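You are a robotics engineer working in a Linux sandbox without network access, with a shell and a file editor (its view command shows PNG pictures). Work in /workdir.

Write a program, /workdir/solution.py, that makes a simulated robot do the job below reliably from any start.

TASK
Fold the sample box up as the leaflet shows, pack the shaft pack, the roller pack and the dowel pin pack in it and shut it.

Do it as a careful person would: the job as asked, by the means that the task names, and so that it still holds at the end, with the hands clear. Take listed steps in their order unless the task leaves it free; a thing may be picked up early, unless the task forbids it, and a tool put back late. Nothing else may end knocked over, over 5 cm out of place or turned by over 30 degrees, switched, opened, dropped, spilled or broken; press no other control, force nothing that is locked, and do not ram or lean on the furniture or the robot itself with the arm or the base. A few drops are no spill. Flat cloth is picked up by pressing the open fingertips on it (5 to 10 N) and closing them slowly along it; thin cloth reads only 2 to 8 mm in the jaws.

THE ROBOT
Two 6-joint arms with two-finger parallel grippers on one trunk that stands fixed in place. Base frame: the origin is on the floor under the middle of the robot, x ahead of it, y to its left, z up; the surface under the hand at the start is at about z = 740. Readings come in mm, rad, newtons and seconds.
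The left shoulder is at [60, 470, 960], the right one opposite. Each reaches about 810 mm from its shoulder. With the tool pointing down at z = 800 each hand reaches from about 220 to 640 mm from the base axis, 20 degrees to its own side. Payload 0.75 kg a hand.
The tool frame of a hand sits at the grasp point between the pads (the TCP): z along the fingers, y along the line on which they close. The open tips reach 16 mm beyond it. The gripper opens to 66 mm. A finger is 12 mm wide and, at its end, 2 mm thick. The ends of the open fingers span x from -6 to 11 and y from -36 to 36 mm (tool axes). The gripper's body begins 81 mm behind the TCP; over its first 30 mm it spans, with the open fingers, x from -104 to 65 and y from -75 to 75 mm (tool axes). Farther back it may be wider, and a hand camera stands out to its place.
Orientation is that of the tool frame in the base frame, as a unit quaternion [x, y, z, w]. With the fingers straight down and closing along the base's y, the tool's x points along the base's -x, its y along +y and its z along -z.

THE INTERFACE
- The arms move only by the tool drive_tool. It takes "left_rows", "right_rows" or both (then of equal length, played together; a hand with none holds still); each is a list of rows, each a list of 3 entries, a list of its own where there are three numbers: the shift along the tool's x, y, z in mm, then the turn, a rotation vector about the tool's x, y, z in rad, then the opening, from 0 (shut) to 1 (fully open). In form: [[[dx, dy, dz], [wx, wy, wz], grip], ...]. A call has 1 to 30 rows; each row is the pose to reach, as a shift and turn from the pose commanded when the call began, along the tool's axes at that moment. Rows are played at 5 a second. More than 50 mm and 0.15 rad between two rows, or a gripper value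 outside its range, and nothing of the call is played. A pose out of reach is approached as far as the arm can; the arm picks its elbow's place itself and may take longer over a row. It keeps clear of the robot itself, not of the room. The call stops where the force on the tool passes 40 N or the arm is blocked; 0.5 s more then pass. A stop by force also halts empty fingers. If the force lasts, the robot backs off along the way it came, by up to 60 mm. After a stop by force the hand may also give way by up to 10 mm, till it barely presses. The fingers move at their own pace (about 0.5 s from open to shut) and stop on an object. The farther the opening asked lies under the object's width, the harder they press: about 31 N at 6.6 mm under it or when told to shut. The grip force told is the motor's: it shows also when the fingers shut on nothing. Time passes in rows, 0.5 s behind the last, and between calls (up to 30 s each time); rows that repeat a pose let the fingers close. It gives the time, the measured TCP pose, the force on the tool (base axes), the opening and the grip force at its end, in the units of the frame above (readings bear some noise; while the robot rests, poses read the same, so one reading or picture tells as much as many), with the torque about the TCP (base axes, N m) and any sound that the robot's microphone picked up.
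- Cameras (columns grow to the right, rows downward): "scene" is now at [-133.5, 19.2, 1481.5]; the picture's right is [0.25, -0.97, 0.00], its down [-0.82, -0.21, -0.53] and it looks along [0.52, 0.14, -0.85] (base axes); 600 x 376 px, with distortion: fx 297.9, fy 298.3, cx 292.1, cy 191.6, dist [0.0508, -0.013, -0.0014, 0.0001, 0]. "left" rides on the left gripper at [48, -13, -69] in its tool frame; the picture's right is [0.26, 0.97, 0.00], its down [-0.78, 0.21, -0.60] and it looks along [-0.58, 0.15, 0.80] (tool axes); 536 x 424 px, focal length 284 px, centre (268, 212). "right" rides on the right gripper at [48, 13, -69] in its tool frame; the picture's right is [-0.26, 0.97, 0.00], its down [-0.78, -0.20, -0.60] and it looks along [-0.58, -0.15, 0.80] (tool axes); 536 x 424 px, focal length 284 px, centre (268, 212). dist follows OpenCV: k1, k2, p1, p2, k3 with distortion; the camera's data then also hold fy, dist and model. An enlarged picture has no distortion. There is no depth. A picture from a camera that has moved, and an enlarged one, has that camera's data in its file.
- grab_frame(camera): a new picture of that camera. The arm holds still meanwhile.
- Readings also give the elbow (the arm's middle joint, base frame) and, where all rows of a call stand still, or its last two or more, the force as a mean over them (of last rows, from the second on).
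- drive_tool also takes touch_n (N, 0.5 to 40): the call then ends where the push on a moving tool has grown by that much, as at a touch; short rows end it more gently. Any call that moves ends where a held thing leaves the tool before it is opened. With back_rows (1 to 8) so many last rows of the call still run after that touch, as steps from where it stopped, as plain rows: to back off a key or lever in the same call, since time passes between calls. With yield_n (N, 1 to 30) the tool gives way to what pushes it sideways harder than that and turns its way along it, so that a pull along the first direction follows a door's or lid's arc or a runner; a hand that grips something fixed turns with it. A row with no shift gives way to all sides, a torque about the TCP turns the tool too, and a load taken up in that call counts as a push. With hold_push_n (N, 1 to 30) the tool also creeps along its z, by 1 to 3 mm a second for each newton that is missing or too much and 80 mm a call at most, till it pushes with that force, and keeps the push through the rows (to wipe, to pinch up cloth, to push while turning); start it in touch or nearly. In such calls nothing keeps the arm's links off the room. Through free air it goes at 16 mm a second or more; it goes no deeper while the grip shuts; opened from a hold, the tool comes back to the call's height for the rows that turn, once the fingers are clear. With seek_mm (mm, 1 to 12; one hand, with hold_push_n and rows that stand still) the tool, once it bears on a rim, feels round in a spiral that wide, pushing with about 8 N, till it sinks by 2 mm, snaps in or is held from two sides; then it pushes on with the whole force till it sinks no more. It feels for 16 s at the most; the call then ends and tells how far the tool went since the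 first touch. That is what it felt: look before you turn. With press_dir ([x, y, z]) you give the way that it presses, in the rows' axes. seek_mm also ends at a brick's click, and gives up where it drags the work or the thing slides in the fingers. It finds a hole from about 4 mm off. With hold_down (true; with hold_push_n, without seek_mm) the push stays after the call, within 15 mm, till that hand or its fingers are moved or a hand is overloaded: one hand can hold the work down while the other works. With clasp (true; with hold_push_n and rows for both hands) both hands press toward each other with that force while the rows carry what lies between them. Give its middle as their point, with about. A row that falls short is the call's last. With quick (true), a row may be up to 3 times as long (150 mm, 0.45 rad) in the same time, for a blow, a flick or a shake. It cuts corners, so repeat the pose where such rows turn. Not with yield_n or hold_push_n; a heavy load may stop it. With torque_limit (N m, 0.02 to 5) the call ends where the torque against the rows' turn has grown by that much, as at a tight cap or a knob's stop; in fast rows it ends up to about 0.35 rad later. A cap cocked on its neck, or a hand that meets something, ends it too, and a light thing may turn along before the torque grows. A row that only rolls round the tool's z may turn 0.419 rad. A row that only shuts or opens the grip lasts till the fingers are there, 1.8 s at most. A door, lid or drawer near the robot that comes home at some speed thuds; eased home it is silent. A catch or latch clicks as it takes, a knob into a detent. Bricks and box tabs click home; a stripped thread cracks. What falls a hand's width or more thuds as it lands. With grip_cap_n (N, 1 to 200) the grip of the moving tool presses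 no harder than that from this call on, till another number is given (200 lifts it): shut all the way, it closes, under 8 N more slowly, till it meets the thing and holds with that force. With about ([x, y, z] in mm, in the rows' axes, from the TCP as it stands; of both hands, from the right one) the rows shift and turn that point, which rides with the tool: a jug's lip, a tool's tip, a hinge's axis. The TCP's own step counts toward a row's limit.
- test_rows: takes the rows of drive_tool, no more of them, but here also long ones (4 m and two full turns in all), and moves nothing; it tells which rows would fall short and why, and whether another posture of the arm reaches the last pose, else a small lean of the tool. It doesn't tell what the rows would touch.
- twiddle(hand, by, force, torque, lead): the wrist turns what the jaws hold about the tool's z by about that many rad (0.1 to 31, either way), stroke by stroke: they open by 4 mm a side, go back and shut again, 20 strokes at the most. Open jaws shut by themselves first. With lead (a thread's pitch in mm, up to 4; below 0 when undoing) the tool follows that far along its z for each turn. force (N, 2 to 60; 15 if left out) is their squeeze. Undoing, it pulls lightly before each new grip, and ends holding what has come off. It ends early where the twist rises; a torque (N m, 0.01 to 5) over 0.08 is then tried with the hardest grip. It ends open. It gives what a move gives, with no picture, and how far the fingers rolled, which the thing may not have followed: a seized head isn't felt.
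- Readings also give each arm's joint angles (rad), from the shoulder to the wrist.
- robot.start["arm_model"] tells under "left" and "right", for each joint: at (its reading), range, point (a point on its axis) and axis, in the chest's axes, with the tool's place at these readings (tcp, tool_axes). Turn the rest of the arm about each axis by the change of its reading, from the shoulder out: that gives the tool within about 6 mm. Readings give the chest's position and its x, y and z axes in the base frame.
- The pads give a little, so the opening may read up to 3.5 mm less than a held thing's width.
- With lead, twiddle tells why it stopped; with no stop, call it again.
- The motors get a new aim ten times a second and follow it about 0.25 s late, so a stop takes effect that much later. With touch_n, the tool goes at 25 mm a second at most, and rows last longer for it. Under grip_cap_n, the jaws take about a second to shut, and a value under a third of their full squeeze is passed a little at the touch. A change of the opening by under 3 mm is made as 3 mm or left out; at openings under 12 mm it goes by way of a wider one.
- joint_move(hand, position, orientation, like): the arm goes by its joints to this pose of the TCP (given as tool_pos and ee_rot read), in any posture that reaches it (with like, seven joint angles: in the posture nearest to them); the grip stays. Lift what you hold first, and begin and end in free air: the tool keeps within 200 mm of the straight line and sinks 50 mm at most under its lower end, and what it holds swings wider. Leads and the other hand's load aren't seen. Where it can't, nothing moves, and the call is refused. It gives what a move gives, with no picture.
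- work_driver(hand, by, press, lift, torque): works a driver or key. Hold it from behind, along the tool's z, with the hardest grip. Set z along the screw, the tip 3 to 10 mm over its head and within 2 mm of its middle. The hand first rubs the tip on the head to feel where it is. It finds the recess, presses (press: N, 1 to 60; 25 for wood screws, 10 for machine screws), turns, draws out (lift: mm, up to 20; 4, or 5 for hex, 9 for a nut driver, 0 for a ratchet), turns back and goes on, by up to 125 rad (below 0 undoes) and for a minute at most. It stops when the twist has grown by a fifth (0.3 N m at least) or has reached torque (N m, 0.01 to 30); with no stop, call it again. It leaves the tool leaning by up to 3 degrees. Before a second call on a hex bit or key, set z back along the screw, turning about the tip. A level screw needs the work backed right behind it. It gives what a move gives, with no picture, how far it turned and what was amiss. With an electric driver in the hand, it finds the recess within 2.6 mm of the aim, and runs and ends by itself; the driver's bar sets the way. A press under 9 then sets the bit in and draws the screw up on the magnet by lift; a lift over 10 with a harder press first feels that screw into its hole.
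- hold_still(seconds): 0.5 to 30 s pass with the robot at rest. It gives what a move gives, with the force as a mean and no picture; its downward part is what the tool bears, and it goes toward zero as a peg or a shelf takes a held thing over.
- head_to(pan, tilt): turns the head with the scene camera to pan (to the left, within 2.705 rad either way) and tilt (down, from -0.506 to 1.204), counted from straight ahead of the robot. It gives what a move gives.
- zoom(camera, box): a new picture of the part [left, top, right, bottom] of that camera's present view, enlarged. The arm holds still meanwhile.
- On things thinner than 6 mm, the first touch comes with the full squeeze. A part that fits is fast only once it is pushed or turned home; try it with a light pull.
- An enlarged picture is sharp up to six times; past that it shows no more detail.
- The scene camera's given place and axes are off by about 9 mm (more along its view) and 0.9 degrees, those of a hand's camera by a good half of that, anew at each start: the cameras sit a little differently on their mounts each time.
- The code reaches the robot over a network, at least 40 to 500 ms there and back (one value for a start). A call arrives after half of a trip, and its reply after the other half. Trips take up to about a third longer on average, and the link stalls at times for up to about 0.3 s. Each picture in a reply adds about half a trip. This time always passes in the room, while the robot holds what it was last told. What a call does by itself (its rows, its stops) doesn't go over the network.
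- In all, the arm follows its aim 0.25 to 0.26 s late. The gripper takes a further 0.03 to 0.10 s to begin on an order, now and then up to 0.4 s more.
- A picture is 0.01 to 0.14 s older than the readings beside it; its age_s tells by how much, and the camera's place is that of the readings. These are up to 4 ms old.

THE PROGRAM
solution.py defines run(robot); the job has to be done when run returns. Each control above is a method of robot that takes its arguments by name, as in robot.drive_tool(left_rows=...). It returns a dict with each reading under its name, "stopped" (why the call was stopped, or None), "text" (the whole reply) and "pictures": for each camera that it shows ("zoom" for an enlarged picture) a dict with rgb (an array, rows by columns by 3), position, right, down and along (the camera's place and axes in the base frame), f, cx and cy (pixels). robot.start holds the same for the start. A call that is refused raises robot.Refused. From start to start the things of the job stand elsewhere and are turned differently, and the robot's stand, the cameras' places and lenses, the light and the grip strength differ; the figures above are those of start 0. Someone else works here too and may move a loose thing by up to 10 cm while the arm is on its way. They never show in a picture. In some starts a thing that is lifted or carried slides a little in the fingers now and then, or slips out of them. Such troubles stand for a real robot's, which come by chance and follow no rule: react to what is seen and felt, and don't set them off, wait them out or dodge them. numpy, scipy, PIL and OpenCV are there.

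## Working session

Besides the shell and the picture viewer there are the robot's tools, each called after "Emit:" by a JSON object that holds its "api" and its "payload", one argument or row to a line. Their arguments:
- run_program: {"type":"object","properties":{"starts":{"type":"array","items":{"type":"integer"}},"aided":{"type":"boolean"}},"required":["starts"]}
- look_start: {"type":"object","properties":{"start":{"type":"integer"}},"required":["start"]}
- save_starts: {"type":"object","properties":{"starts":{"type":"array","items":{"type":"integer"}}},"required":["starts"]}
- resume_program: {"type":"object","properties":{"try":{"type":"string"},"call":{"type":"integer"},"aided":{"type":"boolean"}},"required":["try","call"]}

Start 0 reads:
clock: 0.0
left_tool_pos: [321.8, 144.6, 1041.5]
left_ee_rot: [0.002, 1.0, 0.005, -0.006]
left_ft_force: [0.0, 0.4, -0.4]
left_ft_torque: [0.05, -0.02, 0.0]
left_width: 65.9
left_grasp_force: 0.0
left_joint angles: [0.892, 0.209, 0.0, 1.36, 0.003, 1.588, 0.888]
left_elbow: [136.0, 376.1, 1241.2]
right_tool_pos: [339.0, -95.9, 1006.2]
right_ee_rot: [-0.002, 1.0, -0.006, -0.004]
right_ft_force: [-1.1, 0.7, 0.3]
right_ft_torque: [-0.05, 0.02, 0.01]
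right_width: 65.9
right_grasp_force: 0.1
right_joint angles: [0.93, 0.394, 0.0, 1.204, 0.0, 1.56, 0.925]
right_elbow: [162.0, -334.0, 1214.0]
chest position: [-0.1, -0.0, 960.0]
chest axes: [[1.0, 0.0, 0.0], [0.0, 1.0, 0.0], [0.0, 0.0, 1.0]]
head pan, tilt: [0.257, 1.007]
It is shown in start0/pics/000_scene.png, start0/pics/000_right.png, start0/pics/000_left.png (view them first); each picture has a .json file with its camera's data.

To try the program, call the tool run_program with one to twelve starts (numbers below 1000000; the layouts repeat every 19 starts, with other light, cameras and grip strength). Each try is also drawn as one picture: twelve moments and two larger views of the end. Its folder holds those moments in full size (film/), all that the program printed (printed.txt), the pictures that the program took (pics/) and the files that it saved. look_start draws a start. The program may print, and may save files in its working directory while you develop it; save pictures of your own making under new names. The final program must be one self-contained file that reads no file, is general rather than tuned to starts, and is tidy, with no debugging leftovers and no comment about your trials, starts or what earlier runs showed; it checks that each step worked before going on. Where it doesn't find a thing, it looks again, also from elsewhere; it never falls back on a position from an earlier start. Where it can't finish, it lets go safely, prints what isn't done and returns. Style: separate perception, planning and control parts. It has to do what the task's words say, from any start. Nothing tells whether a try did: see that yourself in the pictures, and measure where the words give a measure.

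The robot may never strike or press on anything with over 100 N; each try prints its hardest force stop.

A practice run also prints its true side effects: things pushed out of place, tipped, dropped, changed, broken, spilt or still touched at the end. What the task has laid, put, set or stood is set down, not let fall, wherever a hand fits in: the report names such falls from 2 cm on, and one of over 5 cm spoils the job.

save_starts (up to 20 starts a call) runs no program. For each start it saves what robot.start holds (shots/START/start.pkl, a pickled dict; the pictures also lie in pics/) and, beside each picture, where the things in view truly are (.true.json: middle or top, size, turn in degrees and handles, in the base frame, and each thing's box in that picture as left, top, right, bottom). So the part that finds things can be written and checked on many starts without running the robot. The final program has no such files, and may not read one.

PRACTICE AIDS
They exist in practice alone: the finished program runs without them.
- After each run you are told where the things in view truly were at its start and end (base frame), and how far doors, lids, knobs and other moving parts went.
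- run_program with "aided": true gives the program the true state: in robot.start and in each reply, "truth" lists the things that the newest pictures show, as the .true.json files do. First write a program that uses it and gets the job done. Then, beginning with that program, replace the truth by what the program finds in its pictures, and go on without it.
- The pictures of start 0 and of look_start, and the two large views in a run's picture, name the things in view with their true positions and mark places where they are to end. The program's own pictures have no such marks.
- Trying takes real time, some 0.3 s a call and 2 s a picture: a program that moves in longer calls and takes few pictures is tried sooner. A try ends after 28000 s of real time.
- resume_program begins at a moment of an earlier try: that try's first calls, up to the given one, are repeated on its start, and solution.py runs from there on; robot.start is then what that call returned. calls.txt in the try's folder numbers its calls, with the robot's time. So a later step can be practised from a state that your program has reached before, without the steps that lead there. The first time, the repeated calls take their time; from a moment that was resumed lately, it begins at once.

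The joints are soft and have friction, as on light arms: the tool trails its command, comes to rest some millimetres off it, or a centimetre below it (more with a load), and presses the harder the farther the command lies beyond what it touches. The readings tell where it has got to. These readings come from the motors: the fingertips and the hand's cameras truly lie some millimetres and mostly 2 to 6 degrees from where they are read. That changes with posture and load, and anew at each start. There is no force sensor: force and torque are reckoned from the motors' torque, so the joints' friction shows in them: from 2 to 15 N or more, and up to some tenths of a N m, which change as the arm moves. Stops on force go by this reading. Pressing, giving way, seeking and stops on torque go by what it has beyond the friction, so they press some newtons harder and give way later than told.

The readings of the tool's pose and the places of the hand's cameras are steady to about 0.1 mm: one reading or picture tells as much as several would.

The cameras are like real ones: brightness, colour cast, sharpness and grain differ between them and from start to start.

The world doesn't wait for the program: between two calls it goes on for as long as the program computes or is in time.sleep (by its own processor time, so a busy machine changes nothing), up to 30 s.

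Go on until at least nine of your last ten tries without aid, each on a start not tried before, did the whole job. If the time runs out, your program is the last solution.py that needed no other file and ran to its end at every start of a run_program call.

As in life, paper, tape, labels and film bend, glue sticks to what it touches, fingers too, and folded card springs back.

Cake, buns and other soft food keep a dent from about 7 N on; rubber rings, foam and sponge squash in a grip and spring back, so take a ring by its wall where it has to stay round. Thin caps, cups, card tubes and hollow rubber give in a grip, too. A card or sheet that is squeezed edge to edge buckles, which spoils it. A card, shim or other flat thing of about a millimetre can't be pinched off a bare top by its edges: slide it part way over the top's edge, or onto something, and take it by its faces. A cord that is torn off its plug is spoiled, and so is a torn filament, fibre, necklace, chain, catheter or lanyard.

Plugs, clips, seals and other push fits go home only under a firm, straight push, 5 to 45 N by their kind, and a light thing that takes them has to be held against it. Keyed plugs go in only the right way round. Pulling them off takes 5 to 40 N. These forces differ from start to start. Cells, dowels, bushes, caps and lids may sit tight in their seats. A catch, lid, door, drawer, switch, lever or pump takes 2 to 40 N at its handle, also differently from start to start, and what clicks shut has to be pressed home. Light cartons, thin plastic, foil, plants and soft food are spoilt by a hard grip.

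```bash
cd /workdir; ls -laR . | head -50; cat start0/pics/*.json; nproc; free -g; python3 -c "import cv2,scipy,numpy;print(cv2.__version__,scipy.__version__,numpy.__version__)"
```

```text
.:
total 16
drwxr-xr-x  4 agent agent 4096 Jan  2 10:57 .
drwxr-xr-x 22 root  root  4096 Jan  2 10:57 ..
drwxr-xr-x  2 agent agent 4096 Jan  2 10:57 pics
drwxr-xr-x  3 agent agent 4096 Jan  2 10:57 start0

./pics:
total 8
drwxr-xr-x 2 agent agent 4096 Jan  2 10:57 .
drwxr-xr-x 4 agent agent 4096 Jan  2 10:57 ..

./start0:
total 12
drwxr-xr-x 3 agent agent 4096 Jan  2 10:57 .
drwxr-xr-x 4 agent agent 4096 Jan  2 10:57 ..
drwxr-xr-x 2 agent agent 4096 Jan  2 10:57 pics

./start0/pics:
total 916
drwxr-xr-x 2 agent agent   4096 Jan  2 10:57 .
drwxr-xr-x 3 agent agent   4096 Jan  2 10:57 ..
-rw-r--r-- 1 agent agent    194 Jan  1  1970 000_left.json
-rw-r--r-- 1 agent agent 271929 Jan  1  1970 000_left.png
-rw-r--r-- 1 agent agent    197 Jan  1  1970 000_right.json
-rw-r--r-- 1 agent agent 283443 Jan  1  1970 000_right.png
-rw-r--r-- 1 agent agent    274 Jan  1  1970 000_scene.json
-rw-r--r-- 1 agent agent 352274 Jan  1  1970 000_scene.png
{"position": [274.9, 131.3, 1110.4], "right": [-0.2527, 0.9674, 0.0115], "down": [0.7836, 0.1977, 0.589], "along": [0.5676, 0.1579, -0.808], "f": 284.1, "cx": 268.0, "cy": 212.0, "age_s": 0.034}{"position": [292.3, -81.6, 1075.9], "right": [0.2525, 0.9674, -0.0168], "down": [0.7819, -0.1937, 0.5927], "along": [0.5702, -0.1628, -0.8053], "f": 284.1, "cx": 268.0, "cy": 212.0, "age_s": 0.05}{"position": [-133.5, 19.2, 1481.5], "right": [0.2537, -0.9673, 0.0], "down": [-0.8179, -0.2145, -0.5338], "along": [0.5164, 0.1354, -0.8456], "f": 297.9, "cx": 292.1, "cy": 191.6, "fy": 298.3, "dist": [0.0508, -0.013, -0.0014, 0.0001, 0], "model": "radial", "age_s": 0.028}2
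               total        used        free      shared  buff/cache   available
Mem:               3           0           3           0           0           3
Swap:              0           0           0
4.12.0 1.16.1 2.3.5
```

View /workdir/start0/pics/000_scene.png

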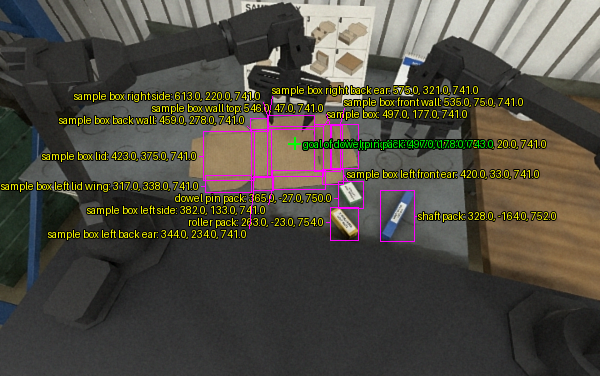

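View /workdir/start0/pics/000_right.png

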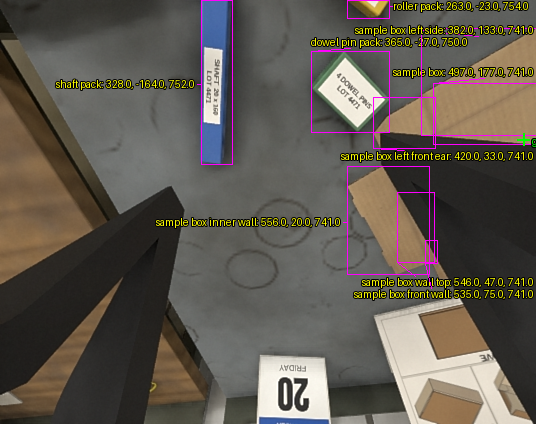

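View /workdir/start0/pics/000_left.png

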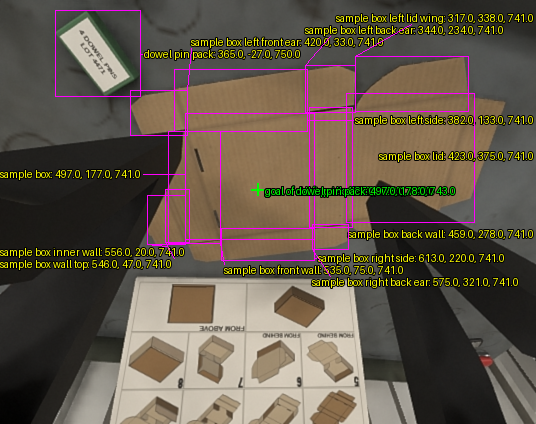

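Emit:
{"api": "save_starts", "payload": {
  "starts": [0,1,2,3,4,5,6,7,8,9,10,11,12,13,14,15,16,17,18]
}}

```text
shots/0: start.pkl, pics/000_scene.true.json, pics/000_right.true.json, pics/000_left.true.json
shots/1: start.pkl, pics/000_scene.true.json, pics/000_right.true.json, pics/000_left.true.json
shots/2: start.pkl, pics/000_scene.true.json, pics/000_right.true.json, pics/000_left.true.json
shots/3: start.pkl, pics/000_scene.true.json, pics/000_right.true.json, pics/000_left.true.json
shots/4: start.pkl, pics/000_scene.true.json, pics/000_right.true.json, pics/000_left.true.json
shots/5: start.pkl, pics/000_scene.true.json, pics/000_right.true.json, pics/000_left.true.json
shots/6: start.pkl, pics/000_scene.true.json, pics/000_right.true.json, pics/000_left.true.json
shots/7: start.pkl, pics/000_scene.true.json, pics/000_right.true.json, pics/000_left.true.json
shots/8: start.pkl, pics/000_scene.true.json, pics/000_right.true.json, pics/000_left.true.json
shots/9: start.pkl, pics/000_scene.true.json, pics/000_right.true.json, pics/000_left.true.json
shots/10: start.pkl, pics/000_scene.true.json, pics/000_right.true.json, pics/000_left.true.json
shots/11: start.pkl, pics/000_scene.true.json, pics/000_right.true.json, pics/000_left.true.json
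shots/12: start.pkl, pics/000_scene.true.json, pics/000_right.true.json, pics/000_left.true.json
shots/13: start.pkl, pics/000_scene.true.json, pics/000_right.true.json, pics/000_left.true.json
shots/14: start.pkl, pics/000_scene.true.json, pics/000_right.true.json, pics/000_left.true.json
shots/15: start.pkl, pics/000_scene.true.json, pics/000_right.true.json, pics/000_left.true.json
shots/16: start.pkl, pics/000_scene.true.json, pics/000_right.true.json, pics/000_left.true.json
shots/17: start.pkl, pics/000_scene.true.json, pics/000_right.true.json, pics/000_left.true.json
shots/18: start.pkl, pics/000_scene.true.json, pics/000_right.true.json, pics/000_left.true.json
```

```bash
cd /workdir; ls shots shots/0 shots/0/pics; cat shots/0/pics/000_scene.true.json
```

```text
shots:
0
1
10
11
12
13
14
15
16
17
18
2
3
4
5
6
7
8
9

shots/0:
pics
start.pkl

shots/0/pics:
000_left.json
000_left.png
000_left.true.json
000_right.json
000_right.png
000_right.true.json
000_scene.json
000_scene.png
000_scene.true.json
{"time_s": 0.0, "things": [{"name": "sample box", "centre": [497.0, 177.0, 741.0], "size": [193.0, 163.0, 3.0], "yaw": 21.0, "tilt": 0, "foot_top_z": [740.0, 743.0], "box": [267, 126, 323, 176]}, {"name": "shaft pack", "centre": [328.0, -164.0, 752.0], "size": [164.0, 24.0, 24.0], "yaw": -20.0, "tilt": 0, "foot_top_z": [740.0, 764.0], "box": [380, 190, 414, 241]}, {"name": "sample box inside", "top": [497.0, 178.0, 743.0], "size": [166.0, 126.0], "yaw": 21.0}, {"name": "roller pack", "centre": [263.0, -23.0, 754.0], "size": [86.0, 30.0, 28.0], "yaw": -133.0, "tilt": 0, "foot_top_z": [740.0, 768.0], "box": [330, 207, 358, 240]}, {"name": "dowel pin pack", "centre": [365.0, -27.0, 750.0], "size": [70.0, 44.0, 20.0], "yaw": 38.0, "tilt": 0, "foot_top_z": [740.0, 760.0],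 "box": [338, 181, 363, 208]}, {"name": "sample box left side", "centre": [382.0, 133.0, 741.0], "moves": "turns", "axis": [-0.35, 0.94, 0.0], "pivot": [407.0, 143.0, 741.0], "now": 0.0, "shut_open": [90.0, 0.0], "box": [272, 170, 325, 189]}, {"name": "sample box left front ear", "centre": [420.0, 33.0, 741.0], "handles": [[438.0, 15.0, 741.0]], "moves": "turns", "axis": [-0.94, -0.35, 0.0], "pivot": [409.0, 60.0, 741.0], "now": -0.0, "shut_open": [90.0, 0.0], "box": [322, 169, 343, 184]}, {"name": "sample box left back ear", "centre": [344.0, 234.0, 741.0], "handles": [[346.0, 259.0, 741.0]], "moves": "turns", "axis": [0.94, 0.35, 0.0], "pivot": [354.0, 207.0, 741.0], "now": 0.0, "shut_open": [90.0, 0.0], "box": [253, 176, 273, 190]}, {"name": "sample box back wall", "centre": [459.0, 278.0, 741.0], "moves": "turns", "axis": [0.94, 0.35, 0.0], "pivot": [469.0, 253.0, 741.0], "now": -0.0, "shut_open": [90.0, 0.0], "box": [251, 129, 271, 177]}, {"name": "sample box left lid wing", "centre": [317.0, 338.0, 741.0], "handles": [[297.0, 344.0, 741.0]], "moves": "turns", "axis": [-0.35, 0.94, 0.0], "pivot": [337.0, 342.0, 741.0], "now": 0.0, "shut_open": [90.0, 0.0], "box": [205, 175, 251, 192]}, {"name": "sample box inner wall", "centre": [556.0, 20.0, 741.0], "handles": [[562.0, 3.0, 741.0]], "moves": "turns", "axis": [-0.94, -0.35, 0.0], "pivot": [547.0, 44.0, 741.0], "now": -0.0, "shut_open": [90.0, 0.0], "box": [331, 124, 358, 168]}, {"name": "sample box wall top", "centre": [546.0, 47.0, 741.0], "moves": "turns", "axis": [-0.94, -0.35, 0.0], "pivot": [544.0, 51.0, 741.0], "now": -0.0, "shut_open": [90.0, 0.0], "box": [330, 125, 342, 168]}, {"name": "sample box front wall", "centre": [535.0, 75.0, 741.0], "moves": "turns", "axis": [-0.94, -0.35, 0.0], "pivot": [526.0, 100.0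, 741.0], "now": -0.0, "shut_open": [90.0, 0.0], "box": [314, 124, 340, 171]}, {"name": "sample box lid", "centre": [423.0, 375.0, 741.0], "moves": "turns", "axis": [0.94, 0.35, 0.0], "pivot": [450.0, 303.0, 741.0], "now": 0.0, "shut_open": [90.0, 0.0], "box": [203, 131, 254, 180]}, {"name": "sample box right side", "centre": [613.0, 220.0, 741.0], "moves": "turns", "axis": [0.35, -0.94, 0.0], "pivot": [588.0, 210.0, 741.0], "now": 0.0, "shut_open": [90.0, 0.0], "box": [267, 115, 314, 129]}, {"name": "sample box right back ear", "centre": [575.0, 321.0, 741.0], "handles": [[563.0, 340.0, 741.0]], "moves": "turns", "axis": [0.94, 0.35, 0.0], "pivot": [586.0, 293.0, 741.0], "now": 0.0, "shut_open": [90.0, 0.0], "box": [250, 118, 268, 131]}]}
```

```bash
cd /workdir; python3 - <<'E'
import json,pickle,numpy as np
for s in range(19):
    d={}
    for c in ['scene','left','right']:
        for t in json.load(open(f'shots/{s}/pics/000_{c}.true.json'))['things']:
            d[t['name']]=t
    st=pickle.load(open(f'shots/{s}/start.pkl','rb'))
    print(s,[ (n[:6],d[n].get('centre'),d[n].get('yaw'),d[n].get('size')) for n in ['sample box','shaft pack','roller pack','dowel pin pack'] if n in d], 'lid',d.get('sample box lid',{}).get('centre'))
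    if s==0:
        print(d.keys())
        for k,v in st.items():
            if k!='pictures': print(k,v)
    allk=set(d) if s==0 else allk|set(d)
print(allk)
E
python3 - <<'E'
from PIL import Image
ims=[Image.open(f'/workdir/shots/{s}/pics/000_scene.png') for s in range(19)]
for k in range(2):
    W=Image.new('RGB',(1800,376*4))
    for i,im in enumerate(ims[k*12:k*12+12]): W.paste(im,((i%3)*600,(i//3)*376))
    W.save(f'/tmp/m{k}.png')
E
```

```text
0 [('sample', [497.0, 177.0, 741.0], 21.0, [193.0, 163.0, 3.0]), ('shaft ', [328.0, -164.0, 752.0], -20.0, [164.0, 24.0, 24.0]), ('roller', [263.0, -23.0, 754.0], -133.0, [86.0, 30.0, 28.0]), ('dowel ', [365.0, -27.0, 750.0], 38.0, [70.0, 44.0, 20.0])] lid [423.0, 375.0, 741.0]
dict_keys(['sample box', 'shaft pack', 'sample box inside', 'roller pack', 'dowel pin pack', 'sample box left side', 'sample box left front ear', 'sample box left back ear', 'sample box back wall', 'sample box left lid wing', 'sample box inner wall', 'sample box wall top', 'sample box front wall', 'sample box lid', 'sample box right side', 'sample box right back ear'])
stopped None
text clock: 0.0
left_tool_pos: [321.8, 144.6, 1041.5]
left_ee_rot: [0.002, 1.0, 0.005, -0.006]
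left_ft_force: [0.0, 0.4, -0.4]
left_ft_torque: [0.05, -0.02, 0.0]
left_width: 65.9
left_grasp_force: 0.0
left_joint angles: [0.892, 0.209, 0.0, 1.36, 0.003, 1.588, 0.888]
left_elbow: [136.0, 376.1, 1241.2]
right_tool_pos: [339.0, -95.9, 1006.2]
right_ee_rot: [-0.002, 1.0, -0.006, -0.004]
right_ft_force: [-1.1, 0.7, 0.3]
right_ft_torque: [-0.05, 0.02, 0.01]
right_width: 65.9
right_grasp_force: 0.1
right_joint angles: [0.93, 0.394, 0.0, 1.204, 0.0, 1.56, 0.925]
right_elbow: [162.0, -334.0, 1214.0]
chest position: [-0.1, -0.0, 960.0]
chest axes: [[1.0, 0.0, 0.0], [0.0, 1.0, 0.0], [0.0, 0.0, 1.0]]
head pan, tilt: [0.257, 1.007]
clock 0.0
left_tool_pos [321.8, 144.6, 1041.5]
left_ee_rot [0.002, 1.0, 0.005, -0.006]
left_ft_force [0.0, 0.4, -0.4]
left_ft_torque [0.05, -0.02, 0.0]
left_width 65.9
left_grasp_force 0.0
left_joint angles [0.892, 0.209, 0.0, 1.36, 0.003, 1.588, 0.888]
left_elbow [136.0, 376.1, 1241.2]
right_tool_pos [339.0, -95.9, 1006.2]
right_ee_rot [-0.002, 1.0, -0.006, -0.004]
right_ft_force [-1.1, 0.7, 0.3]
right_ft_torque [-0.05, 0.02, 0.01]
right_width 65.9
right_grasp_force 0.1
right_joint angles [0.93, 0.394, 0.0, 1.204, 0.0, 1.56, 0.925]
right_elbow [162.0, -334.0, 1214.0]
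chest position [-0.1, -0.0, 960.0]
chest axes [[1.0, 0.0, 0.0], [0.0, 1.0, 0.0], [0.0, 0.0, 1.0]]
head pan, tilt [0.257, 1.007]
arm_model {'left': {'at': [0.89186, 0.21031, 0.0, 1.36031, 0.00332, 1.58755, 0.8882], 'range': [[-3.05433, 3.05433], [-1.81514, 1.22173], [0.0, 0.0], [0.03491, 3.10669], [-3.05433, 3.05433], [-1.8326, 2.19911], [-3.05433, 3.05433]], 'point': [[60.0, 470.0, -48.0], [60.0, 470.0, 0.0], [60.0, 470.0, 0.0], [135.9, 376.0, 281.0], [261.5, 220.3, 281.0], [324.3, 142.5, 281.1], [322.9, 143.6, 176.3]], 'axis': [[0.0, 0.0, -1.0], [0.7782, 0.628, 0.0], [0.0, 0.0, 0.0], [0.7782, 0.628, 0.0], [-0.628, 0.7782, -0.0003], [0.7782, 0.628, -0.0033], [0.0129, -0.0108, 0.9999]], 'slides': [False, False, False, False, False, False, False], 'tcp': [321.8, 144.6, 81.3], 'tool_axes': [[-0.9999, 0.0028, 0.0122], [0.003, 0.9999, 0.0108], [-0.0121, 0.0108, -0.9999]]}, 'right': {'at': [0.93009, 0.39375, 0.0, 1.20463, 0.0, 1.55945, 0.92555], 'range': [[-3.05433, 3.05433], [-1.81514, 1.22173], [0.0, 0.0], [0.03491, 3.10669], [-3.05433, 3.05433], [-1.8326, 2.19911], [-3.05433, 3.05433]], 'point': [[60.0, -470.0, -48.1], [60.0, -470.0, 0.0], [60.0, -470.0, 0.0], [161.7, -333.7, 254.2], [281.2, -173.4, 248.7], [340.9, -93.2, 246.0], [339.9, -94.6, 141.3]], 'axis': [[0.0, 0.0, 1.0], [-0.8017, 0.5978, 0.0], [0.0, 0.0, 0.0], [-0.8017, 0.5978, 0.0], [0.5975, 0.8014, -0.0274], [-0.8017, 0.5978, 0.0], [-0.0097, -0.013, -0.9999]], 'slides': [False, False, False, False, False, False, False], 'tcp': [339.1, -95.8, 46.3], 'tool_axes': [[-1.0, -0.0037, 0.0089], [-0.0038, 0.9999, -0.0129], [-0.0089, -0.0129, -0.9999]]}}
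1 [('sample', [453.0, 269.0, 741.0], 35.0, [193.0, 163.0, 3.0]), ('shaft ', [418.0, 27.0, 752.0], -8.0, [164.0, 24.0, 24.0]), ('roller', [251.0, -64.0, 754.0], -20.0, [86.0, 30.0, 28.0]), ('dowel ', [434.0, -85.0, 750.0], -27.0, [70.0, 44.0, 20.0])] lid [332.0, 442.0, 741.0]
2 [('sample', [326.0, 174.0, 741.0], 10.0, [193.0, 163.0, 3.0]), ('shaft ', [363.0, -95.0, 752.0], -4.0, [164.0, 24.0, 24.0]), ('roller', [493.0, -212.0, 754.0], 82.0, [86.0, 30.0, 28.0]), ('dowel ', [573.0, -51.0, 750.0], -159.0, [70.0, 44.0, 20.0])] lid [291.0, 382.0, 741.0]
3 [('sample', [385.0, 99.0, 741.0], -24.0, [193.0, 163.0, 3.0]), ('shaft ', [461.0, -165.0, 752.0], -92.0, [164.0, 24.0, 24.0]), ('roller', [276.0, -150.0, 754.0], -6.0, [86.0, 30.0, 28.0]), ('dowel ', [228.0, -235.0, 750.0], -16.0, [70.0, 44.0, 20.0])] lid [471.0, 292.0, 741.0]
4 [('sample', [418.0, 340.0, 741.0], 24.0, [193.0, 163.0, 3.0]), ('shaft ', [355.0, -15.0, 752.0], 52.0, [164.0, 24.0, 24.0]), ('roller', [518.0, 66.0, 754.0], 57.0, [86.0, 30.0, 28.0]), ('dowel ', [575.0, -43.0, 750.0], 76.0, [70.0, 44.0, 20.0])] lid [333.0, 534.0, 741.0]
5 [('sample', [344.0, 237.0, 741.0], 10.0, [193.0, 163.0, 3.0]), ('shaft ', [411.0, -79.0, 752.0], -54.0, [164.0, 24.0, 24.0]), ('roller', [259.0, -85.0, 754.0], -133.0, [86.0, 30.0, 28.0]), ('dowel ', [251.0, -273.0, 750.0], -162.0, [70.0, 44.0, 20.0])] lid None
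6 [('sample', [392.0, 124.0, 741.0], 31.0, [193.0, 163.0, 3.0]), ('shaft ', [444.0, -102.0, 752.0], 18.0, [164.0, 24.0, 24.0]), ('roller', [311.0, -271.0, 754.0], 124.0, [86.0, 30.0, 28.0]), ('dowel ', [408.0, -222.0, 750.0], 106.0, [70.0, 44.0, 20.0])] lid [283.0, 306.0, 741.0]
7 [('sample', [375.0, 147.0, 741.0], 2.0, [193.0, 163.0, 3.0]), ('shaft ', [523.0, -166.0, 752.0], -11.0, [164.0, 24.0, 24.0]), ('roller', [375.0, -222.0, 754.0], -45.0, [86.0, 30.0, 28.0]), ('dowel ', [537.0, -327.0, 750.0], 166.0, [70.0, 44.0, 20.0])] lid [369.0, 358.0, 741.0]
8 [('sample', [452.0, 286.0, 741.0], 2.0, [193.0, 163.0, 3.0]), ('shaft ', [360.0, 72.0, 752.0], 2.0, [164.0, 24.0, 24.0]), ('roller', [487.0, -61.0, 754.0], -93.0, [86.0, 30.0, 28.0]), ('dowel ', [596.0, -116.0, 750.0], -76.0, [70.0, 44.0, 20.0])] lid [446.0, 497.0, 741.0]
9 [('sample', [449.0, 279.0, 741.0], 33.0, [193.0, 163.0, 3.0]), ('shaft ', [280.0, -40.0, 752.0], 128.0, [164.0, 24.0, 24.0]), ('roller', [406.0, -105.0, 754.0], 97.0, [86.0, 30.0, 28.0]), ('dowel ', [515.0, -56.0, 750.0], -139.0, [70.0, 44.0, 20.0])] lid [334.0, 455.0, 741.0]
10 [('sample', [347.0, 102.0, 741.0], -10.0, [193.0, 163.0, 3.0]), ('shaft ', [576.0, -216.0, 752.0], 97.0, [164.0, 24.0, 24.0]), ('roller', [481.0, -209.0, 754.0], 160.0, [86.0, 30.0, 28.0]), ('dowel ', [258.0, -245.0, 750.0], -124.0, [70.0, 44.0, 20.0])] lid [384.0, 310.0, 741.0]
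11 [('sample', [406.0, 254.0, 741.0], 14.0, [193.0, 163.0, 3.0]), ('shaft ', [493.0, -35.0, 752.0], 7.0, [164.0, 24.0, 24.0]), ('roller', [362.0, -108.0, 754.0], 89.0, [86.0, 30.0, 28.0]), ('dowel ', [549.0, -201.0, 750.0], 108.0, [70.0, 44.0, 20.0])] lid [356.0, 459.0, 741.0]
12 [('sample', [347.0, 155.0, 741.0], -19.0, [193.0, 163.0, 3.0]), ('shaft ', [289.0, -106.0, 752.0], 24.0, [164.0, 24.0, 24.0]), ('roller', [338.0, -238.0, 754.0], 174.0, [86.0, 30.0, 28.0]), ('dowel ', [514.0, -202.0, 750.0], 32.0, [70.0, 44.0, 20.0])] lid None
13 [('sample', [348.0, 208.0, 741.0], -8.0, [193.0, 163.0, 3.0]), ('shaft ', [524.0, -1.0, 752.0], 161.0, [164.0, 24.0, 24.0]), ('roller', [302.0, -178.0, 754.0], -113.0, [86.0, 30.0, 28.0]), ('dowel ', [271.0, -68.0, 750.0], -140.0, [70.0, 44.0, 20.0])] lid [376.0, 417.0, 741.0]
14 [('sample', [381.0, 134.0, 741.0], 1.0, [193.0, 163.0, 3.0]), ('shaft ', [302.0, -165.0, 752.0], -91.0, [164.0, 24.0, 24.0]), ('roller', [577.0, -126.0, 754.0], -45.0, [86.0, 30.0, 28.0]), ('dowel ', [434.0, -125.0, 750.0], -151.0, [70.0, 44.0, 20.0])] lid [379.0, 346.0, 741.0]
15 [('sample', [407.0, 132.0, 741.0], 33.0, [193.0, 163.0, 3.0]), ('shaft ', [382.0, -106.0, 752.0], -26.0, [164.0, 24.0, 24.0]), ('roller', [418.0, -284.0, 754.0], 133.0, [86.0, 30.0, 28.0]), ('dowel ', [551.0, -136.0, 750.0], -80.0, [70.0, 44.0, 20.0])] lid [292.0, 309.0, 741.0]
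16 [('sample', [407.0, 305.0, 741.0], -22.0, [193.0, 163.0, 3.0]), ('shaft ', [502.0, -29.0, 752.0], 148.0, [164.0, 24.0, 24.0]), ('roller', [329.0, -159.0, 754.0], 69.0, [86.0, 30.0, 28.0]), ('dowel ', [286.0, -16.0, 750.0], -122.0, [70.0, 44.0, 20.0])] lid [487.0, 500.0, 741.0]
17 [('sample', [293.0, 161.0, 741.0], -2.0, [193.0, 163.0, 3.0]), ('shaft ', [357.0, -91.0, 752.0], -2.0, [164.0, 24.0, 24.0]), ('roller', [471.0, -175.0, 754.0], -77.0, [86.0, 30.0, 28.0]), ('dowel ', [371.0, -287.0, 750.0], 67.0, [70.0, 44.0, 20.0])] lid [299.0, 372.0, 741.0]
18 [('sample', [320.0, 309.0, 741.0], 11.0, [193.0, 163.0, 3.0]), ('shaft ', [296.0, 48.0, 752.0], 21.0, [164.0, 24.0, 24.0]), ('roller', [370.0, -101.0, 754.0], -104.0, [86.0, 30.0, 28.0]), ('dowel ', [457.0, 37.0, 750.0], 105.0, [70.0, 44.0, 20.0])] lid [281.0, 517.0, 741.0]
{'sample box left side', 'sample box right side', 'sample box left back ear', 'sample box right back ear', 'new wheel', 'sample box right lid wing', 'roller pack', 'sample box', 'sample box left lid wing', 'sample box inside', 'sample box front wall', 'sample box lid', 'sample box left front ear', 'sample box inner wall', 'sample box lid flap', 'sample box right front ear', 'dowel pin pack', 'sample box wall top', 'sample box back wall', 'leaflet', 'shaft pack'}
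```

View /tmp/m0.png

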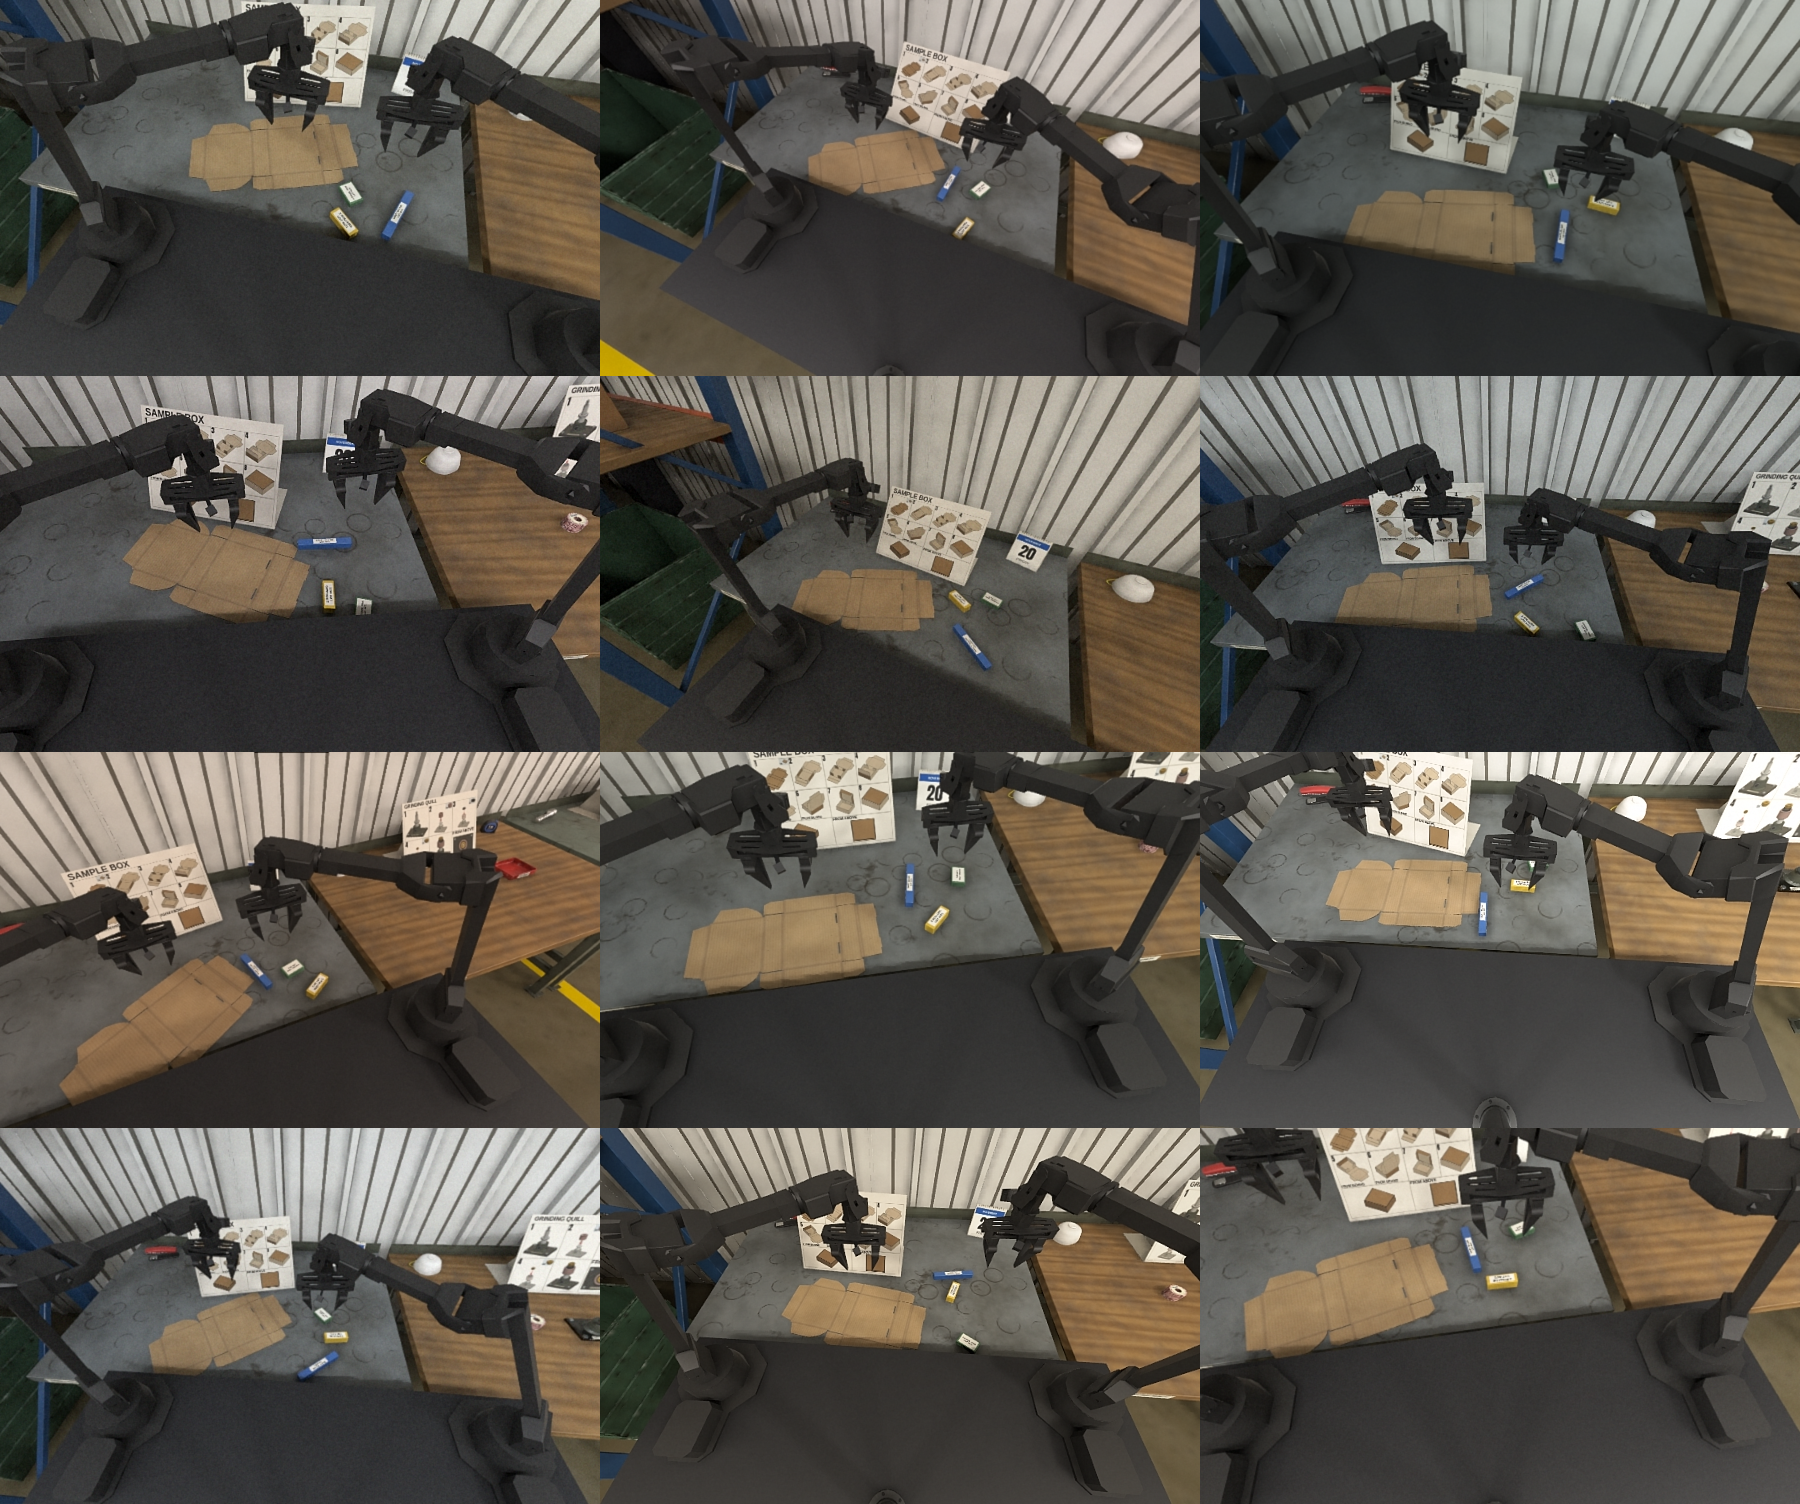

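```bash
cd /workdir; cat > solution.py <<'E'
def run(robot):
    print(robot.start.keys())
    r=robot.zoom(camera='scene',box=[270,100,400,215])
    print(r['text']); print({k:(v if k!='rgb' else v.shape) for k,v in r['pictures']['zoom'].items()})
    robot.zoom(camera='scene',box=[280,105,345,160])
    robot.zoom(camera='scene',box=[330,115,395,170])
    robot.zoom(camera='scene',box=[275,135,340,190])
    robot.zoom(camera='scene',box=[325,150,390,205])
    robot.zoom(camera='scene',box=[185,180,345,270])
    robot.zoom(camera='left',box=[0,0,536,424])
    print(robot.start['truth'])
E
python3 - <<'E'
import json
d={}
for s in [4,14,7]:
    d={}
    for c in ['scene','left','right']:
        for t in json.load(open(f'/workdir/shots/{s}/pics/000_{c}.true.json'))['things']:
            d[t['name']]=t
    for k,t in d.items():
        t.pop('box',None); print(t)
    print()
E
```

```text
{'name': 'sample box', 'centre': [418.0, 340.0, 741.0], 'size': [193.0, 163.0, 3.0], 'yaw': 24.0, 'tilt': 0, 'foot_top_z': [740.0, 743.0]}
{'name': 'shaft pack', 'centre': [355.0, -15.0, 752.0], 'size': [164.0, 24.0, 24.0], 'yaw': 52.0, 'tilt': 0, 'foot_top_z': [740.0, 764.0]}
{'name': 'sample box inside', 'top': [418.0, 342.0, 743.0], 'size': [166.0, 126.0], 'yaw': 24.0}
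{'name': 'roller pack', 'centre': [518.0, 66.0, 754.0], 'size': [86.0, 30.0, 28.0], 'yaw': 57.0, 'tilt': 0, 'foot_top_z': [740.0, 768.0]}
{'name': 'dowel pin pack', 'centre': [575.0, -43.0, 750.0], 'size': [70.0, 44.0, 20.0], 'yaw': 76.0, 'tilt': 0, 'foot_top_z': [740.0, 760.0]}
{'name': 'new wheel', 'centre': [530.0, -800.0, 756.0], 'size': [56.0, 56.0, 32.0], 'yaw': -78.0, 'tilt': 0, 'foot_top_z': [740.0, 772.0]}
{'name': 'sample box back wall', 'centre': [374.0, 439.0, 741.0], 'moves': 'turns', 'axis': [0.91, 0.4, 0.0], 'pivot': [385.0, 415.0, 741.0], 'now': -0.0, 'shut_open': [90.0, 0.0]}
{'name': 'sample box left back ear', 'centre': [262.0, 389.0, 741.0], 'handles': [[263.0, 414.0, 741.0]], 'moves': 'turns', 'axis': [0.91, 0.4, 0.0], 'pivot': [273.0, 362.0, 741.0], 'now': 0.0, 'shut_open': [90.0, 0.0]}
{'name': 'sample box left side', 'centre': [306.0, 291.0, 741.0], 'moves': 'turns', 'axis': [-0.4, 0.91, 0.0], 'pivot': [330.0, 301.0, 741.0], 'now': 0.0, 'shut_open': [90.0, 0.0]}
{'name': 'sample box right back ear', 'centre': [487.0, 489.0, 741.0], 'handles': [[474.0, 508.0, 741.0]], 'moves': 'turns', 'axis': [0.91, 0.4, 0.0], 'pivot': [500.0, 462.0, 741.0], 'now': 0.0, 'shut_open': [90.0, 0.0]}
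{'name': 'sample box lid', 'centre': [333.0, 534.0, 741.0], 'moves': 'turns', 'axis': [0.91, 0.4, 0.0], 'pivot': [364.0, 463.0, 741.0], 'now': 0.0, 'shut_open': [90.0, 0.0]}
{'name': 'sample box right side', 'centre': [531.0, 390.0, 741.0], 'moves': 'turns', 'axis': [0.4, -0.91, 0.0], 'pivot': [507.0, 380.0, 741.0], 'now': 0.0, 'shut_open': [90.0, 0.0]}
{'name': 'sample box front wall', 'centre': [462.0, 241.0, 741.0], 'moves': 'turns', 'axis': [-0.91, -0.4, 0.0], 'pivot': [451.0, 266.0, 741.0], 'now': -0.0, 'shut_open': [90.0, 0.0]}
{'name': 'sample box left lid wing', 'centre': [229.0, 491.0, 741.0], 'handles': [[208.0, 496.0, 741.0]], 'moves': 'turns', 'axis': [-0.4, 0.91, 0.0], 'pivot': [249.0, 496.0, 741.0], 'now': 0.0, 'shut_open': [90.0, 0.0]}
{'name': 'sample box right lid wing', 'centre': [434.0, 582.0, 741.0], 'handles': [[444.0, 600.0, 741.0]], 'moves': 'turns', 'axis': [0.4, -0.91, 0.0], 'pivot': [417.0, 571.0, 741.0], 'now': 0.0, 'shut_open': [90.0, 0.0]}
{'name': 'sample box wall top', 'centre': [474.0, 214.0, 741.0], 'moves': 'turns', 'axis': [-0.91, -0.4, 0.0], 'pivot': [473.0, 217.0, 741.0], 'now': -0.0, 'shut_open': [90.0, 0.0]}

{'name': 'sample box', 'centre': [381.0, 134.0, 741.0], 'size': [193.0, 163.0, 3.0], 'yaw': 1.0, 'tilt': 0, 'foot_top_z': [740.0, 743.0]}
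{'name': 'shaft pack', 'centre': [302.0, -165.0, 752.0], 'size': [164.0, 24.0, 24.0], 'yaw': -91.0, 'tilt': 0, 'foot_top_z': [740.0, 764.0]}
{'name': 'sample box inside', 'top': [381.0, 136.0, 743.0], 'size': [166.0, 126.0], 'yaw': 1.0}
{'name': 'roller pack', 'centre': [577.0, -126.0, 754.0], 'size': [86.0, 30.0, 28.0], 'yaw': -45.0, 'tilt': 0, 'foot_top_z': [740.0, 768.0]}
{'name': 'dowel pin pack', 'centre': [434.0, -125.0, 750.0], 'size': [70.0, 44.0, 20.0], 'yaw': -151.0, 'tilt': 0, 'foot_top_z': [740.0, 760.0]}
{'name': 'sample box left side', 'centre': [258.0, 133.0, 741.0], 'moves': 'turns', 'axis': [-0.01, 1.0, 0.0], 'pivot': [284.0, 133.0, 741.0], 'now': 0.0, 'shut_open': [90.0, 0.0]}
{'name': 'sample box front wall', 'centre': [382.0, 26.0, 741.0], 'moves': 'turns', 'axis': [-1.0, -0.01, 0.0], 'pivot': [382.0, 53.0, 741.0], 'now': -0.0, 'shut_open': [90.0, 0.0]}
{'name': 'sample box back wall', 'centre': [380.0, 243.0, 741.0], 'moves': 'turns', 'axis': [1.0, 0.01, 0.0], 'pivot': [380.0, 216.0, 741.0], 'now': -0.0, 'shut_open': [90.0, 0.0]}
{'name': 'sample box left front ear', 'centre': [259.0, 26.0, 741.0], 'handles': [[270.0, 3.0, 741.0]], 'moves': 'turns', 'axis': [-1.0, -0.01, 0.0], 'pivot': [258.0, 55.0, 741.0], 'now': -0.0, 'shut_open': [90.0, 0.0]}
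{'name': 'sample box left back ear', 'centre': [257.0, 241.0, 741.0], 'handles': [[267.0, 263.0, 741.0]], 'moves': 'turns', 'axis': [1.0, 0.01, 0.0], 'pivot': [256.0, 211.0, 741.0], 'now': 0.0, 'shut_open': [90.0, 0.0]}
{'name': 'sample box wall top', 'centre': [382.0, -4.0, 741.0], 'moves': 'turns', 'axis': [-1.0, -0.01, 0.0], 'pivot': [382.0, 0.0, 741.0], 'now': -0.0, 'shut_open': [90.0, 0.0]}
{'name': 'sample box inner wall', 'centre': [383.0, -33.0, 741.0], 'handles': [[383.0, -51.0, 741.0]], 'moves': 'turns', 'axis': [-1.0, -0.01, 0.0], 'pivot': [382.0, -7.0, 741.0], 'now': -0.0, 'shut_open': [90.0, 0.0]}
{'name': 'sample box right side', 'centre': [504.0, 136.0, 741.0], 'moves': 'turns', 'axis': [0.01, -1.0, 0.0], 'pivot': [477.0, 135.0, 741.0], 'now': 0.0, 'shut_open': [90.0, 0.0]}
{'name': 'sample box right front ear', 'centre': [505.0, 28.0, 741.0], 'handles': [[501.0, 5.0, 741.0]], 'moves': 'turns', 'axis': [-1.0, -0.01, 0.0], 'pivot': [505.0, 57.0, 741.0], 'now': -0.0, 'shut_open': [90.0, 0.0]}
{'name': 'sample box right back ear', 'centre': [503.0, 243.0, 741.0], 'handles': [[498.0, 266.0, 741.0]], 'moves': 'turns', 'axis': [1.0, 0.01, 0.0], 'pivot': [504.0, 214.0, 741.0], 'now': 0.0, 'shut_open': [90.0, 0.0]}
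{'name': 'sample box lid', 'centre': [379.0, 346.0, 741.0], 'moves': 'turns', 'axis': [1.0, 0.01, 0.0], 'pivot': [380.0, 269.0, 741.0], 'now': 0.0, 'shut_open': [90.0, 0.0]}

{'name': 'sample box', 'centre': [375.0, 147.0, 741.0], 'size': [193.0, 163.0, 3.0], 'yaw': 2.0, 'tilt': 0, 'foot_top_z': [740.0, 743.0]}
{'name': 'shaft pack', 'centre': [523.0, -166.0, 752.0], 'size': [164.0, 24.0, 24.0], 'yaw': -11.0, 'tilt': 0, 'foot_top_z': [740.0, 764.0]}
{'name': 'sample box inside', 'top': [375.0, 149.0, 743.0], 'size': [166.0, 126.0], 'yaw': 2.0}
{'name': 'roller pack', 'centre': [375.0, -222.0, 754.0], 'size': [86.0, 30.0, 28.0], 'yaw': -45.0, 'tilt': 0, 'foot_top_z': [740.0, 768.0]}
{'name': 'dowel pin pack', 'centre': [537.0, -327.0, 750.0], 'size': [70.0, 44.0, 20.0], 'yaw': 166.0, 'tilt': 0, 'foot_top_z': [740.0, 760.0]}
{'name': 'sample box left side', 'centre': [252.0, 143.0, 741.0], 'moves': 'turns', 'axis': [-0.03, 1.0, 0.0], 'pivot': [279.0, 144.0, 741.0], 'now': 0.0, 'shut_open': [90.0, 0.0]}
{'name': 'sample box front wall', 'centre': [379.0, 39.0, 741.0], 'moves': 'turns', 'axis': [-1.0, -0.03, 0.0], 'pivot': [378.0, 66.0, 741.0], 'now': -0.0, 'shut_open': [90.0, 0.0]}
{'name': 'sample box back wall', 'centre': [372.0, 255.0, 741.0], 'moves': 'turns', 'axis': [1.0, 0.03, 0.0], 'pivot': [373.0, 229.0, 741.0], 'now': -0.0, 'shut_open': [90.0, 0.0]}
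{'name': 'sample box left front ear', 'centre': [256.0, 36.0, 741.0], 'handles': [[267.0, 14.0, 741.0]], 'moves': 'turns', 'axis': [-1.0, -0.03, 0.0], 'pivot': [254.0, 65.0, 741.0], 'now': -0.0, 'shut_open': [90.0, 0.0]}
{'name': 'sample box left back ear', 'centre': [249.0, 251.0, 741.0], 'handles': [[259.0, 274.0, 741.0]], 'moves': 'turns', 'axis': [1.0, 0.03, 0.0], 'pivot': [249.0, 222.0, 741.0], 'now': 0.0, 'shut_open': [90.0, 0.0]}
{'name': 'sample box wall top', 'centre': [379.0, 9.0, 741.0], 'moves': 'turns', 'axis': [-1.0, -0.03, 0.0], 'pivot': [379.0, 13.0, 741.0], 'now': -0.0, 'shut_open': [90.0, 0.0]}
{'name': 'sample box inner wall', 'centre': [380.0, -20.0, 741.0], 'handles': [[381.0, -38.0, 741.0]], 'moves': 'turns', 'axis': [-1.0, -0.03, 0.0], 'pivot': [380.0, 6.0, 741.0], 'now': -0.0, 'shut_open': [90.0, 0.0]}
{'name': 'sample box right side', 'centre': [498.0, 151.0, 741.0], 'moves': 'turns', 'axis': [0.03, -1.0, 0.0], 'pivot': [472.0, 150.0, 741.0], 'now': 0.0, 'shut_open': [90.0, 0.0]}
{'name': 'sample box right front ear', 'centre': [501.0, 43.0, 741.0], 'handles': [[498.0, 20.0, 741.0]], 'moves': 'turns', 'axis': [-1.0, -0.03, 0.0], 'pivot': [501.0, 73.0, 741.0], 'now': -0.0, 'shut_open': [90.0, 0.0]}
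{'name': 'sample box right back ear', 'centre': [495.0, 258.0, 741.0], 'handles': [[490.0, 281.0, 741.0]], 'moves': 'turns', 'axis': [1.0, 0.03, 0.0], 'pivot': [497.0, 229.0, 741.0], 'now': 0.0, 'shut_open': [90.0, 0.0]}
{'name': 'sample box lid', 'centre': [369.0, 358.0, 741.0], 'moves': 'turns', 'axis': [1.0, 0.03, 0.0], 'pivot': [371.0, 282.0, 741.0], 'now': 0.0, 'shut_open': [90.0, 0.0]}
```

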